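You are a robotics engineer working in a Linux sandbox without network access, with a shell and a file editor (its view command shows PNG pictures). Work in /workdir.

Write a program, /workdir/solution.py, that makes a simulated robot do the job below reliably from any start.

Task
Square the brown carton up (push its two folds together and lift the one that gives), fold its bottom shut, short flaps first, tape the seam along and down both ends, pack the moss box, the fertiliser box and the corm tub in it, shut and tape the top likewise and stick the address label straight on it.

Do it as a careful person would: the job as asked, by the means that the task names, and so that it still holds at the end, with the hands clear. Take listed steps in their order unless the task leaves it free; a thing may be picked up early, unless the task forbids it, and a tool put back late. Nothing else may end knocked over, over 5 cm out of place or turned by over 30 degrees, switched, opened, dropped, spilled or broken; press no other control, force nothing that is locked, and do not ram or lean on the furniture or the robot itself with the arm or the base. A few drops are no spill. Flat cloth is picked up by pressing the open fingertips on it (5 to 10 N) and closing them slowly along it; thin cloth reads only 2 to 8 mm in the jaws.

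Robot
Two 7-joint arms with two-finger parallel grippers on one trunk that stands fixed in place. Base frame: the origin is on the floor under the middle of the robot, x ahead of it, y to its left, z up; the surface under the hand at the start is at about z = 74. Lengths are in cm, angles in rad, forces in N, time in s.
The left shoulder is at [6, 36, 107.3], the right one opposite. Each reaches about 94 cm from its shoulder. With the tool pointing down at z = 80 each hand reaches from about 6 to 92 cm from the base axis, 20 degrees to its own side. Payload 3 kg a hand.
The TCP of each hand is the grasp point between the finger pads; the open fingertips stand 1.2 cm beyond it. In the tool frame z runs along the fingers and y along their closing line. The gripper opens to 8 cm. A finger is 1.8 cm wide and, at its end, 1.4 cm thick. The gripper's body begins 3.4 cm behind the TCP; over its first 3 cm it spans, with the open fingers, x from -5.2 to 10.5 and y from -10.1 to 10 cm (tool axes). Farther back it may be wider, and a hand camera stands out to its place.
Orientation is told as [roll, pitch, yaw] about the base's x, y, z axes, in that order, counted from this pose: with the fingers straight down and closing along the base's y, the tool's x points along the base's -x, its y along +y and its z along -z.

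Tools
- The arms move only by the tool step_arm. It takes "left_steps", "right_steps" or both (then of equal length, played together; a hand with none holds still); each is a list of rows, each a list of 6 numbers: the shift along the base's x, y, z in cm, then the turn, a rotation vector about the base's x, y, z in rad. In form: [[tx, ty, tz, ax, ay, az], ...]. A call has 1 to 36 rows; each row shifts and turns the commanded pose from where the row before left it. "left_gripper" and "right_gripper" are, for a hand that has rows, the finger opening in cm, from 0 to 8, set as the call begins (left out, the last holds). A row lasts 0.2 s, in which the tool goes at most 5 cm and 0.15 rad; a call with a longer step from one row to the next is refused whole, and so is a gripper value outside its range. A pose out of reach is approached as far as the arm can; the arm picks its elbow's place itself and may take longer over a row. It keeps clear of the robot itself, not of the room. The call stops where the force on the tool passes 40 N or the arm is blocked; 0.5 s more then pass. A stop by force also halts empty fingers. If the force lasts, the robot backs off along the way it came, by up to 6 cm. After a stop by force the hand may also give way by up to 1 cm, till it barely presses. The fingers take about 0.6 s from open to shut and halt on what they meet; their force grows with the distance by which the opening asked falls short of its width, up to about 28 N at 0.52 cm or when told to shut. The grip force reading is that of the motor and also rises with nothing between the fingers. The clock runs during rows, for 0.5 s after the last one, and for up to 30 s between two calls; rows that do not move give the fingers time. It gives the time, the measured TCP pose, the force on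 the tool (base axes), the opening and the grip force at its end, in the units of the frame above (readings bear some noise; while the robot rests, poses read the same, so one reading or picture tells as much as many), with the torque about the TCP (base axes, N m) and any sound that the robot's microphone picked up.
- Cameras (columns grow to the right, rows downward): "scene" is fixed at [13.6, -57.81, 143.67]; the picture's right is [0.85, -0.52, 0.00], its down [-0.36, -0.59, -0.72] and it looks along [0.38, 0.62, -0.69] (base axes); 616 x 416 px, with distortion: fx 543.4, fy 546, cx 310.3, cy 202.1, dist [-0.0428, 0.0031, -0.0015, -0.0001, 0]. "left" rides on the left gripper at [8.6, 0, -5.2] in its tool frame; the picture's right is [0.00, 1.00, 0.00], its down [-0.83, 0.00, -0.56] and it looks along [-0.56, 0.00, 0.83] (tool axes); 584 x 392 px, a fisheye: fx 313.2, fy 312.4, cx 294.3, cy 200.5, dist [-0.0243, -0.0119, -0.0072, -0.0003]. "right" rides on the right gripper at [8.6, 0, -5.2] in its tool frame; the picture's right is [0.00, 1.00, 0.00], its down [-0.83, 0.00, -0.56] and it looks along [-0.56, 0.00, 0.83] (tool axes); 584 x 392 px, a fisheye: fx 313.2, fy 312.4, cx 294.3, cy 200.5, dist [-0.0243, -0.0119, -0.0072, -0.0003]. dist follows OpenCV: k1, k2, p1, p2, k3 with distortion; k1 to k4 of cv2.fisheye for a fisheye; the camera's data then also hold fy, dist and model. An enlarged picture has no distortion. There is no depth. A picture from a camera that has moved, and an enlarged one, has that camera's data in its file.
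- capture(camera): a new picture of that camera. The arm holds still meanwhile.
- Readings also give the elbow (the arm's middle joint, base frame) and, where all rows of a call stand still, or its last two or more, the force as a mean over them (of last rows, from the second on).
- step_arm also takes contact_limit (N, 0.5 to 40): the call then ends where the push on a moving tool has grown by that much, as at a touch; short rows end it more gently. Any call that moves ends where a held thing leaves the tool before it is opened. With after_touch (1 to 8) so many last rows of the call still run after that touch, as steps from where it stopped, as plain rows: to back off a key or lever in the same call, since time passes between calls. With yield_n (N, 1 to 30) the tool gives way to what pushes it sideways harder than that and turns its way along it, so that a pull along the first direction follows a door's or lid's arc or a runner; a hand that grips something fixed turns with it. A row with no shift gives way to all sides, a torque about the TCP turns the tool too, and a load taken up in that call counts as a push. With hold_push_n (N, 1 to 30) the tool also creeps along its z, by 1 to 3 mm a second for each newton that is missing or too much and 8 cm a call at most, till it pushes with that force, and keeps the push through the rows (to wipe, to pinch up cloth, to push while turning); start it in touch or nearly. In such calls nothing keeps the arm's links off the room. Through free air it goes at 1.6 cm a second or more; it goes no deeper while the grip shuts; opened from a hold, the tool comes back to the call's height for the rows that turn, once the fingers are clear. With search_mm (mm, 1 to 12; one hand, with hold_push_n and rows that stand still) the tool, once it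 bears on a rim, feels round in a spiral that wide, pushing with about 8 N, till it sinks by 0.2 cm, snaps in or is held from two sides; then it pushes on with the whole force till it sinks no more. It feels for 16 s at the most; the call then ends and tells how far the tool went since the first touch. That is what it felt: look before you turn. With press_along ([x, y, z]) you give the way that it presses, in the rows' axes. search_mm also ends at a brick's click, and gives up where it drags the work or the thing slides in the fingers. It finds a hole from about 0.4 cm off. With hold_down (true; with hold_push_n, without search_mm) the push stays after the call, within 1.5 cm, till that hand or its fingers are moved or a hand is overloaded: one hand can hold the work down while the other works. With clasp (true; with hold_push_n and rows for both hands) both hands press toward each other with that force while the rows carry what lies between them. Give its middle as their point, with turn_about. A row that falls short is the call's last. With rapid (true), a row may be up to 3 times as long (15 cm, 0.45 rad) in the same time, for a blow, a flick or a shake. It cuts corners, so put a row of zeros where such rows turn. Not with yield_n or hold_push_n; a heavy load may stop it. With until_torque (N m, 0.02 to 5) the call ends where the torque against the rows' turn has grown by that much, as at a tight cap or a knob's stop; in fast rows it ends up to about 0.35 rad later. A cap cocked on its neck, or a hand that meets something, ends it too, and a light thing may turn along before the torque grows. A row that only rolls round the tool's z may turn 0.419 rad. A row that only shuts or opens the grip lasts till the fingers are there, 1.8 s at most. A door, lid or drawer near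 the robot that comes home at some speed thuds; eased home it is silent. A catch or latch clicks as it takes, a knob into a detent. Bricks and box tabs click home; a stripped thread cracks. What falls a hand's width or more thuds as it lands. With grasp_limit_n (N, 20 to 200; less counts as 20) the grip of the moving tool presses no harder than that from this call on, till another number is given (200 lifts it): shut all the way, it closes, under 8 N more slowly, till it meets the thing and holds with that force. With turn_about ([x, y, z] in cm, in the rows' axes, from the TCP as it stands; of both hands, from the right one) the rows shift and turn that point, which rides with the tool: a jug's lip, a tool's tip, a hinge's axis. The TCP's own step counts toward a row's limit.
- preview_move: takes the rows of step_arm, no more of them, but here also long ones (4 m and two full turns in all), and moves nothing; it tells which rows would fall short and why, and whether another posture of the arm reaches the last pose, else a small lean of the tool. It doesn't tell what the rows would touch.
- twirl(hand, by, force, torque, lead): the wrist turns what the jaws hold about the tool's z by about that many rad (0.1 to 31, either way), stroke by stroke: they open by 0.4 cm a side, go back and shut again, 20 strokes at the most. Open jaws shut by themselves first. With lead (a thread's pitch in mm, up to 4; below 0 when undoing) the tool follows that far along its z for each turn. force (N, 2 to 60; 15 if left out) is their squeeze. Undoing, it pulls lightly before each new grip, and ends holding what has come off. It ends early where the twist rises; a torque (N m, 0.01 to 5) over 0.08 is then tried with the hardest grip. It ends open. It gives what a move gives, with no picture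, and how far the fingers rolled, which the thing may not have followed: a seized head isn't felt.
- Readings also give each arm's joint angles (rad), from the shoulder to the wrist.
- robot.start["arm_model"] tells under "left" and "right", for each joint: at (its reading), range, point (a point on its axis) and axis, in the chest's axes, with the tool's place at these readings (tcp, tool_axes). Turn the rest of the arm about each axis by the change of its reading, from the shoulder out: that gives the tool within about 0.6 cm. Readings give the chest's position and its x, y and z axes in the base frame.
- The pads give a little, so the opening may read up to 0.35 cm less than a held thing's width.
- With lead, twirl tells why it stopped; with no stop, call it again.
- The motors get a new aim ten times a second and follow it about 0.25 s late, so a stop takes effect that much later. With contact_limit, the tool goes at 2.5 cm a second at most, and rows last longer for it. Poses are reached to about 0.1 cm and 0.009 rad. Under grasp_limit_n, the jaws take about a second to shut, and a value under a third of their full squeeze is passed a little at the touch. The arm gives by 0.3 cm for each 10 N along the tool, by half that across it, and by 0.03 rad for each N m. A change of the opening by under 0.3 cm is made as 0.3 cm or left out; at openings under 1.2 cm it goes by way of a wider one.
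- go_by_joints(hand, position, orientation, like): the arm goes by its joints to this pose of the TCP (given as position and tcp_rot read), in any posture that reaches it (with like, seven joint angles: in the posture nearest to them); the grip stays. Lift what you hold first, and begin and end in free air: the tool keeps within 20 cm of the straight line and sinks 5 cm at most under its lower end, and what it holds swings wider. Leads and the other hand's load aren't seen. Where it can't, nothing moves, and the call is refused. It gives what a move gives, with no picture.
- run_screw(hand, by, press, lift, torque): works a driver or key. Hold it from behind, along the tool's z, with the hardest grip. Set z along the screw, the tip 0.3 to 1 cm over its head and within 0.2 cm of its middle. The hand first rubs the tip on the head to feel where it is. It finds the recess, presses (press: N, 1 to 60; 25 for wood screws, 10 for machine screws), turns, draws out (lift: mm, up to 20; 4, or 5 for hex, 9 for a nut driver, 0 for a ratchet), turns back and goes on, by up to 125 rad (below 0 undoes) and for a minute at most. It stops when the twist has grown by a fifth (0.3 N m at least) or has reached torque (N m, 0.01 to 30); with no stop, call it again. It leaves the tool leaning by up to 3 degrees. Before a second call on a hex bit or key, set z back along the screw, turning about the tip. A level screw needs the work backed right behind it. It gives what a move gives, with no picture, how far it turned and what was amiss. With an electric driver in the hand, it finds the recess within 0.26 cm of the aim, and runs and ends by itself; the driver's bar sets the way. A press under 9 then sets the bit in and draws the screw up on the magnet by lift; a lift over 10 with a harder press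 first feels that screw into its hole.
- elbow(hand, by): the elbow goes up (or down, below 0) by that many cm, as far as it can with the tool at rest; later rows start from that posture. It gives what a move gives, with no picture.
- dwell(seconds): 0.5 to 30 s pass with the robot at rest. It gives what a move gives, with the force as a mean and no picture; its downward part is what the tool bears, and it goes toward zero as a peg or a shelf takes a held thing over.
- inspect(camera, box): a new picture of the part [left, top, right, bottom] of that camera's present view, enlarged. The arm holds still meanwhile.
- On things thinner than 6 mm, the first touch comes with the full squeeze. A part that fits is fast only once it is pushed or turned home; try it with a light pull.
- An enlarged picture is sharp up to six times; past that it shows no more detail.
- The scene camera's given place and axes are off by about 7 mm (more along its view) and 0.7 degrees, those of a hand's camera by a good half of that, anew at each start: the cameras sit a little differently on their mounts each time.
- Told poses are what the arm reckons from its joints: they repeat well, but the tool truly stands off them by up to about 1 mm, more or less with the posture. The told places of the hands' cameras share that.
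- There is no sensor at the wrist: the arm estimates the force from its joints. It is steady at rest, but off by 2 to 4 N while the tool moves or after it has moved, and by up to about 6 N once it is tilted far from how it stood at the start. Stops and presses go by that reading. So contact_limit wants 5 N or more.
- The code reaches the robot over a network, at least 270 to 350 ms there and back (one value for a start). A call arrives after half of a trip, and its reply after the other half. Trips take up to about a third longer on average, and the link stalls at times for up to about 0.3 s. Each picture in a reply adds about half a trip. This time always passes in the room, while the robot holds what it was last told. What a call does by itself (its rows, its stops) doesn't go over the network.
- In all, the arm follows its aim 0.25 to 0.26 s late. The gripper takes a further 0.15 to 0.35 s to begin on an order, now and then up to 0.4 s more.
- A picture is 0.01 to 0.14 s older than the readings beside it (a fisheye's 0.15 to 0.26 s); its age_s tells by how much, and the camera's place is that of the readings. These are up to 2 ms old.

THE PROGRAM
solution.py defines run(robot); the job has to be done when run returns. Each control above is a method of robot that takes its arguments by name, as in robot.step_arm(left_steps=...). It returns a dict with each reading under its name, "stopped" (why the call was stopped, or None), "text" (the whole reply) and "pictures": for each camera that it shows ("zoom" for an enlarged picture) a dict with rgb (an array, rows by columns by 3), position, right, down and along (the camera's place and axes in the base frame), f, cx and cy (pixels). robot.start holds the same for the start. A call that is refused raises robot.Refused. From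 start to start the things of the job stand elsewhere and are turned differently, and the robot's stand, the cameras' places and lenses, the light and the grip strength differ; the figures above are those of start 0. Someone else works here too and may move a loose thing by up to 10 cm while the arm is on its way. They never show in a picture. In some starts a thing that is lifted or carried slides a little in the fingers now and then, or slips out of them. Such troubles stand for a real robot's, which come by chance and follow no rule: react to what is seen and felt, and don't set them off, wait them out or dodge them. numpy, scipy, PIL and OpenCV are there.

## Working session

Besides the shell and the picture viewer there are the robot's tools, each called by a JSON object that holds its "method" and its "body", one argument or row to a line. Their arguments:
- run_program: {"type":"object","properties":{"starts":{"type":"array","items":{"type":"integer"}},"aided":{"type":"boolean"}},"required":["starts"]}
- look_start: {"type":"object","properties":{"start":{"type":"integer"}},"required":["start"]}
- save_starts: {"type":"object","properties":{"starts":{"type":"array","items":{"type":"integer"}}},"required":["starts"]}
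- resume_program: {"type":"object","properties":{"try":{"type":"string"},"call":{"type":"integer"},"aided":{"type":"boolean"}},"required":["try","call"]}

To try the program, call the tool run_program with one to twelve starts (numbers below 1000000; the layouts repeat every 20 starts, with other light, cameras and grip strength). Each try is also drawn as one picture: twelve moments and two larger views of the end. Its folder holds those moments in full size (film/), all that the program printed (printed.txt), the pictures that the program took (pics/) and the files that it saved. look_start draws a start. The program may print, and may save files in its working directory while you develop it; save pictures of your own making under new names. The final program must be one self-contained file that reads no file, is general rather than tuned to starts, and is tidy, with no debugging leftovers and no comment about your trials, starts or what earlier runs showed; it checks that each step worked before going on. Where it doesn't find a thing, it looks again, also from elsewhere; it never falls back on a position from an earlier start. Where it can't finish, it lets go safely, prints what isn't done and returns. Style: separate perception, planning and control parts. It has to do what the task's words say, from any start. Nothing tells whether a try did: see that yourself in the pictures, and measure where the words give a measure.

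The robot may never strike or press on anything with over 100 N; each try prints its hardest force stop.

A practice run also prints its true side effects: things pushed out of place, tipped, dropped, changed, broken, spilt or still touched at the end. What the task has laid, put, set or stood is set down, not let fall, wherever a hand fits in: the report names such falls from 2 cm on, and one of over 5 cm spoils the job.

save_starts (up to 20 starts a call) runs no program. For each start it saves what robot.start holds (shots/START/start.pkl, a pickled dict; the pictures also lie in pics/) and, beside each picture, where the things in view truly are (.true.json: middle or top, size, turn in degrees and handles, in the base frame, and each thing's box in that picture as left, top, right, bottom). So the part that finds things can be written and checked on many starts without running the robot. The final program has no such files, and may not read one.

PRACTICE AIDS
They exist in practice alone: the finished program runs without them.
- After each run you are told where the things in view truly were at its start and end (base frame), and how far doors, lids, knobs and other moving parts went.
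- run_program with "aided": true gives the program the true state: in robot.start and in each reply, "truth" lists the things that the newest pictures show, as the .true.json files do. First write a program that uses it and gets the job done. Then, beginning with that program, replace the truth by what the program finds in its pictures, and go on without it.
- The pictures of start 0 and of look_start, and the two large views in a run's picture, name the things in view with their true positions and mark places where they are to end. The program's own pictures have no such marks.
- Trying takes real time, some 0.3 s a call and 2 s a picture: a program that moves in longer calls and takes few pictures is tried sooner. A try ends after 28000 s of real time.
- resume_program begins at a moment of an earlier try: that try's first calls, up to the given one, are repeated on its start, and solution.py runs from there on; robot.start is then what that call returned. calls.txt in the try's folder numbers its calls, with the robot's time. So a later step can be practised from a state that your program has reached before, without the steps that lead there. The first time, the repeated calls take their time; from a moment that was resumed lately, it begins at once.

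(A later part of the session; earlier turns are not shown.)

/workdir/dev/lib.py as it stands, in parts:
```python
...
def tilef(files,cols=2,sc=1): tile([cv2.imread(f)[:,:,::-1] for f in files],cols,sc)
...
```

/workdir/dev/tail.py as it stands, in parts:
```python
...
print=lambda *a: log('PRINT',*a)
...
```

```bash
cd /workdir && cp -r src bak/src_118 && grep -n "^class Gun" -A42 src/22_things.py && grep -n "^def find_gun" -A26 src/22_things.py && grep -n "^GUN_WIDTH\|^GUN_BALLS\|^def gun_" -A9 src/32_strokes.py | head -70
```

```text
223:class Gun(Thing):
224-    """The tape gun lying on its side, its first axis from the handle to the nose."""
225-    HUB = (3.72, 0.92)
226-
227-    def solids(self):
228-        handle = upright_box(*self.at(-8.7, -1.72, 0)[:2], self.yaw, 12.4, 2.1, 2.9, floor=75.45)
229-        return [handle.corners(), disc(self.at(*self.HUB, 79.4), 3.65)]
230-
231-    def boxes(self):
232-        parts = [(-8.7, -1.7, 12.8, 2.2, 4.5), (*self.HUB, 10.8, 4.6, 5.6), (*self.HUB, 4.6, 10.8, 5.6),
233-                 (*self.HUB, 8.4, 8.4, 5.8), (11.5, -4.0, 8.2, 4.4, 5.5)]
234-        return [upright_box(*self.at(u, v, 0)[:2], self.yaw, *size) for u, v, *size in parts]
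235-
236-
237-class Feeder(Thing):
238-    """The label feeder, its first axis from the peel bar to the back."""
239-
240-    def solids(self):
241-        return [self.boxes()[0].corners()]
242-
243-    def boxes(self):
244-        label = self.label()
245-        return [upright_box(self.x, self.y, self.yaw, 11.8, 12.0, 7.5),
246-                upright_box(label.x, label.y, self.yaw, Label.LENGTH, Label.WIDTH, 7.5)]
247-
248-    def label(self):
249-        """Where it offers its label."""
250-        return Label(*self.at(-3.95, 0, 0)[:2], self.yaw)
251-
252-
253-@dataclass
254-class Label(Thing):
255-    """The flat label, its first axis along its length."""
256-    z: float = 81.5
257-    LENGTH, WIDTH = 8.6, 5.6
258-
259-    def boxes(self):
260-        return [upright_box(self.x, self.y, self.yaw, self.LENGTH, self.WIDTH, 0.0, floor=self.z)]
261-
262-
263-@dataclass
264-class Article(Thing):
265-    """One of the goods; size is its length, width and height as it rests."""
325:def find_gun(views, near=None):
326-    """The roll with its green hub marks the gun; the handle then gives its heading."""
327-    where = dict(near=vec(58, -45), within=25.0) if near is None else dict(near=near.at(*Gun.HUB, 0), within=16.0)
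328-    for x, y in colour_spots(views, "green", 79.4, 6, count=4, **where):
329-        if colour_map(views, "card", disc(vec(x, y, 79.2), 4.7)[None]).mean() > -0.2:
330-            guesses = [Gun(*Gun(x, y, yaw).at(*-vec(*Gun.HUB), 0)[:2], yaw) for yaw in range(-180, 180, 15)]
331-            found = fit_outline(best_views(views, vec(x - 5, y, 78)), "green", guesses, 20)
332-            if found:
333-                return replace(found, yaw=wrap(found.yaw))
334-    return None
335-
336-
337-def find_feeder(views):
338-    feeder = find_thing(views, "dark", TABLE + 5, 10, lambda x, y: [Feeder(x, y, yaw) for yaw in (-15, 15)], 14,
339-                        PRINTED, near=vec(65, 12), within=20.0, count=3)
340-    return feeder and replace(feeder, yaw=wrap(feeder.yaw, 90))
341-
342-
343-def find_article(views, name, any_way=False, **where):
344-    colour, sizes = GOODS[name]
345-
346-    def guesses(x, y):
347-        ways = [Article(x, y, 0.0, name, size) for size in (sizes if any_way else sizes[:1])]
348-        return [replace(way, yaw=yaw) for way in ways
349-                for yaw in ([0] if way.round else range(0, 360 if name == "corm tub" else 180, 45))]
350-    return find_thing(views, colour, TABLE + sizes[0][2] - 0.7, 4, guesses, 9, PRINTED, count=4, **where)
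351-
201:GUN_BALLS = placed(np.array(
202-    row_of_balls((-14, -1.7, 0), (-3, -1.7, 0), 1.6, 6) + row_of_balls((14.2, -5, -1.7), (14.2, -5, 1.7), 1.3, 3)
203-    + row_of_balls((-2, -2, -1.3), (12, -3.5, -1.3), 1.6, 7)
204-    + [np.r_[point, 2.9] for point in disc(vec(*Gun.HUB, 0), 3)[::3]]), (-GUN_AXES @ GUN_GRIP, GUN_AXES))
205-
206-# The roller's way as (along, height over the top, the gun's lean): up the left wall, along, down the right.
207-TAPE_START = [(-13.5, 4, 16), (-13.3, -3.8, 13), (-12.3, -3.8, 10)]
208-TAPE_UP = [(-10.5, -3.8, 10), (-10.5, -1.2, 10)]
209-TAPE_CORNER = [(-10.5, 0, 10), (-10.7, 0.5, 10), (-10.5, 1.0, 10), (-9.3, 1.0, 8), (-8, 0.8, 8)]
210-TAPE_ALONG = [(-5.5, 0.8, 8), (8.5, 0.8, 10)]
--
221:def gun_grip(gun, height=0.0):
222-    return gun.at(*GUN_GRIP[:2], 76.9 + height), yawed(gun.yaw) @ GUN_AXES.T
223-
224-
225:def gun_drag(gun, height, yaw):
226-    """The fingertips so far above the gun's hub; yaw is the heading of the line between them."""
227-    return leaning(gun.at(*Gun.HUB, 79.4 + height), heading(yaw + 90), 0)
228-
229-
230:def gun_waiting(gun):
231-    """The held gun over the table, high and far enough out for the left arm to pass in front of the robot."""
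232-    return gun_grip(replace(gun, x=62.0, yaw=0.0), 32)
233-
234-
235-def tape_poses(carton, stations, longer=0.0):
236-    """Tool poses for the roller's stations; the roller stands so much farther from the jaws than usual."""
237-    poses = []
238-    for along, height, lean in stations:
239-        nose = -cos(lean) * Z - sin(lean) * carton.along
```

```bash
cd /workdir && cat runs/108_start202/printed.txt | cut -c1-160 | head; sed -n 200,216p runs/108_start202/calls.txt | cut -c1-160; ls runs/108_start202/pics | tail -20 | tr '\n' ' '; grep -n "^def fit_outline" -A52 src/22_things.py src/20_cameras.py | cut -d- -f3- | head -80
```

```text
Trouble while trying to tape the bottom: a move was stopped: stopped in row 20 (right hand): the held thing left the tool; the commanded pose is now the measure
Trouble while trying to tape the bottom: the tape gun was not found.
Trouble while trying to tape the bottom: the tape gun was not found.
Trouble while trying to tape the bottom: the tape gun was not found.
Trouble while trying to tape the bottom: the tape gun was not found.
Trouble while trying to tape the bottom: the tape gun was not found.
Not done: tape the bottom; lay the carton down; stand it upright; spread the top's long flaps; pack the moss box; pack the fertiliser box; pack the corm tub; fo
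200 461.8 s step_arm
201 463.2 s step_arm
202 466.1 s step_arm
203 474.1 s step_arm
204 479.2 s step_arm
205 481.4 s step_arm
206 485.6 s step_arm
207 490.5 s step_arm
208 492.4 s go_by_joints
209 494.3 s go_by_joints
210 497.1 s go_by_joints
211 498.9 s go_by_joints
212 500.5 s go_by_joints
213 502.9 s go_by_joints
214 505.1 s go_by_joints
215 505.3 s capture
216 508.1 s go_by_joints
360_right.json 360_right.png 367_left.json 367_left.png 369_left.json 369_left.png 372_right.json 372_right.png 374_right.json 374_right.png 379_right.json 379_right.png 382_right.json 382_right.png 384_right.json 384_right.png 386_right.json 386_right.png 388_right.json 388_right.png src/22_things.py:60:def fit_outline(views, colour, guesses, reach, cover=0.7, whole=0.4):
    """The thing, adjusted from the best guess so that its outline matches the colour; None if none does."""
    def windows(things, cells):
        centres = np.array([np.vstack(thing.solids()).mean(axis=0) for thing in things])
        spread = np.linalg.norm(centres - centres.mean(axis=0), axis=1).max()
        return [Window(view, colour, centres.mean(axis=0), reach + spread, reach / cells) for view in views]

    def refine(guess, start, frames, scale, rounds):
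        def score(values):
            solids = guess.moved(values).solids()
            return sum(frame.score(solids) for frame in frames) - guess.oddness(values)
        return (*climb(score, start, scale * guess.steps(), rounds), guess)

    if not views:
        return None
    frames = windows(guesses, 70)
    values, _, guess = max([refine(guess, guess.values(), frames, 1.0, 3) for guess in guesses],
                           key=lambda result: result[1])
    frames = windows([guess.moved(values)], 220)
    thing = guess.moved(refine(guess, values, frames, 0.5, 5)[0])
    seen, right, band, spilt, area = sum(frame.tally(thing.solids()) for frame in frames)
    matches = seen > whole * area and right > cover * seen and spilt < 0.3 * band
    return thing if matches and thing.near(guess, reach, 360) else None


def colour_spots(views, colour, z, size, near=None, within=40.0, count=2, bench=None):
    """Middles (x, y) of the strongest patches of a colour at that height; with a bench, only those over it."""
    near = vec(55.0, -10.0) if near is None else near[:2]
    offsets = np.arange(-within - size, within + size, 0.5)
    xs, ys = near[0] + offsets, near[1] + offsets
    grid = level_grid(xs, ys, z)
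    strength = cv2.GaussianBlur(colour_map(views, colour, grid), (0, 0), size / 1.5)
    if bench:
        strength[bench.inside(grid) < 0.5] = -9
    strength[np.maximum.outer(np.abs(offsets), np.abs(offsets)) > within] = -9
    spots = []
    for _ in range(count):
        i, j = np.unravel_index(strength.argmax(), strength.shape)
        if strength[i, j] > -0.5:
            spots.append((xs[i], ys[j]))
        strength[np.hypot.outer(xs - xs[i], ys - ys[j]) < 1.5 * size] = -9
    return spots


def disc(centre, radius, axes=np.eye(3)):
    angles = np.arange(24) * math.pi / 12
    return centre + radius * np.c_[np.cos(angles), np.sin(angles)] @ axes[:, :2].T


@dataclass
class Thing:
    """Something that rests on the table at (x, y) with its first axis heading along yaw."""
    x: float
```

```bash
cd /workdir && sed -n 194,201p src/32_strokes.py && sed -n 236,246p src/32_strokes.py && ls runs/108_start202/pics | awk -F_ '$1>=214 && $1<=262' | grep png | tr '\n' ' '; python3 - <<'EOF'
exec(open('/workdir/dev/lib.py').read())
import glob
fs=sorted(glob.glob('/workdir/runs/108_start202/pics/*_right.png'))
fs=[f for f in fs if 236<=int(f.split('/')[-1][:3])<=262]
g=sorted(glob.glob('/workdir/runs/108_start202/pics/1[5-9]*_right.png'))
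print(fs,g)
tilef(g[-2:]+fs[:4],2,1.0)
EOF
```

```text
    return [seam_holder(carton, 3, 5, -2, 20), seam_holder(carton, 4, 2, -6, 10), end_holder(carton, 4, -8)]


# The gun is gripped next to its roll, with the hand tilted so that the handle rests against the camera.
GUN_GRIP, GUN_TILT, GUN_WIDTH = vec(-4.2, -1.72, 0.0), 17.0, 2.2
GUN_AXES = np.column_stack([(-cos(GUN_TILT), 0, sin(GUN_TILT)), Y, (-sin(GUN_TILT), 0, -cos(GUN_TILT))])
ROLLER = GUN_AXES @ vec(18.35, -3.28, 0.0)
GUN_BALLS = placed(np.array(
    """Tool poses for the roller's stations; the roller stands so much farther from the jaws than usual."""
    poses = []
    for along, height, lean in stations:
        nose = -cos(lean) * Z - sin(lean) * carton.along
        roll = sin(lean) * Z - cos(lean) * carton.along
        tool = np.column_stack([nose, roll, np.cross(nose, roll)]) @ GUN_AXES.T
        poses.append((seam_point(carton, along, height) - tool @ ROLLER - longer * nose, tool))
    return poses


# Where along the carton each of the goods goes; those at the same place are piled up.
256_left.png 258_left.png 261_right.png ['/workdir/runs/108_start202/pics/261_right.png'] ['/workdir/runs/108_start202/pics/167_right.png', '/workdir/runs/108_start202/pics/169_right.png']
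```

View /tmp/a.png

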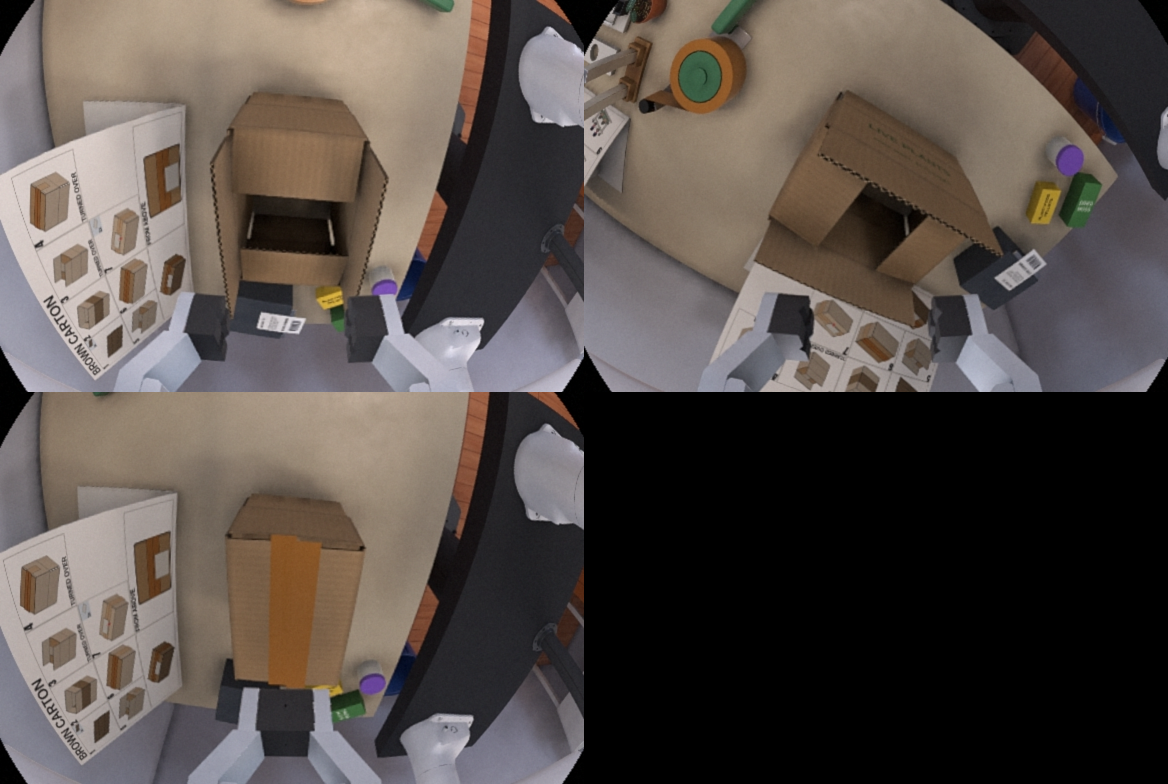

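```bash
cd /workdir && python3 - <<'EOF'
exec(open('/workdir/dev/lib.py').read())
import glob
fs=sorted(glob.glob('/workdir/runs/108_start202/pics/*_right.png'))
print([f.split('/')[-1][:3] for f in fs])
fs=[f for f in fs if 262<int(f.split('/')[-1][:3])<=330]
tilef(fs[:6],2,1.0)
EOF
```

```text
['000', '016', '018', '021', '023', '026', '050', '058', '073', '079', '115', '117', '141', '143', '167', '169', '200', '202', '206', '209', '261', '263', '268', '270', '273', '275', '277', '290', '292', '297', '299', '301', '303', '306', '317', '319', '325', '327', '329', '331', '333', '345', '347', '352', '354', '356', '358', '360', '372', '374', '379', '382', '384', '386', '388']
```

View /tmp/a.png

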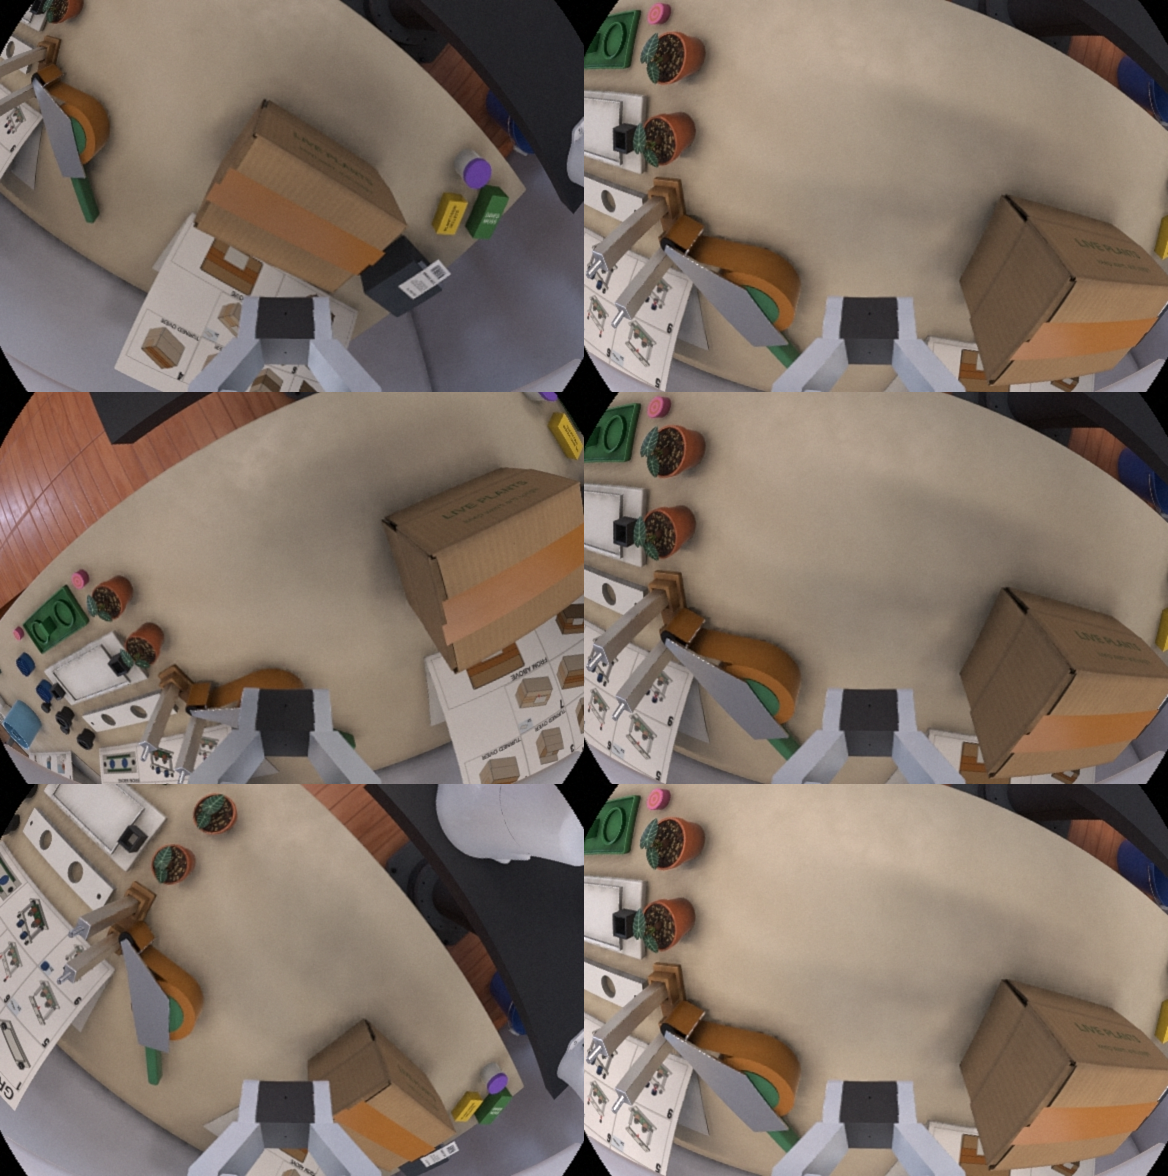

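```bash
cd /workdir && for d in runs/0[4-9]*_* runs/1*_*; do f=$d/printed.txt; [ -f $d/log.txt ] && f=$d/log.txt; if grep -q "trying to tape.*\(left the tool\|slipped in the jaws\)" $f 2>/dev/null; then echo "$(basename $d) left=$(grep -c 'trying to tape.*left the tool' $f) slip=$(grep -c 'slipped in the jaws' $f) nf=$(grep -c 'gun was not found' $f) $(grep -o 'The job is done\|Not done: [a-z ]*' $f | tail -1)"; fi; done; ls -d runs/0[4-9]*_* runs/1*_* | wc -l
```

```text
078_start107 left=1 slip=0 nf=0 Not done: tape the bottom
085_start131 left=1 slip=0 nf=0 Not done: tape the bottom
085_start133 left=0 slip=2 nf=0 The job is done
089_start142 left=1 slip=0 nf=0 Not done: tape the bottom
089_start155 left=1 slip=0 nf=0 The job is done
089_start158 left=1 slip=0 nf=0 The job is done
092_start179 left=1 slip=0 nf=0 The job is done
093_start172 left=1 slip=0 nf=0 The job is done
096_start182 left=1 slip=0 nf=0 The job is done
096_start185 left=0 slip=1 nf=0 Not done: tape the bottom
104_start196 left=0 slip=1 nf=0 The job is done
108_start202 left=1 slip=0 nf=5 Not done: tape the bottom
172
```

```bash
cd /workdir && ./build final && python3 /tmp/unused.py; awk 'length>120' solution.py | head -3; cp solution.py bak/final_119.py
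```

```text
smoke ok
once: run 2671
arg unused oddness values
long lines 0 120
['# Geometry', '# Perception: cameras and colours', "# How surely a pixel shows each material (1 yes, -1 no), from its tints relative to the table's.", '# Perception: the things', '# Colour and the ways of resting (the usual one first) of the goods, in the order of packing.', "PRINTED = 0.5  # the least share of a printed thing's outline that shows its colour", '# Planning: the arms', "FOREARM, WRIST, PALM, FLANGE, CAMERA = 9, 17, 24, 40, 43  # where these parts begin in an arm's list of balls", 'STRAIGHT_ELBOW = 0.55  # rad', '# Planning: the strokes of the job', '# Joint angles that suit each kind of stroke; the planner starts its search from them.', "# The walls' angle, how far the folds are squeezed, and the left fingertips' tilt and height.", '# The gun is gripped next to its roll, with the hand tilted so that the handle rests against the camera.', "# The roller's way as (along, height over the top, the gun's lean): up the left wall, along, down the right.", '# Past the right corner the roller only grazes the carton; pressed there, it would jam and prise the jaws open.', '# Held more nearly level, the gun presses harder on the wall before weak jaws give way.', '# Where along the carton each of the goods goes; those at the same place are piled up.', '# Planning: where on the bench to work', '# Control: the hands', '# Control: the job']
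```

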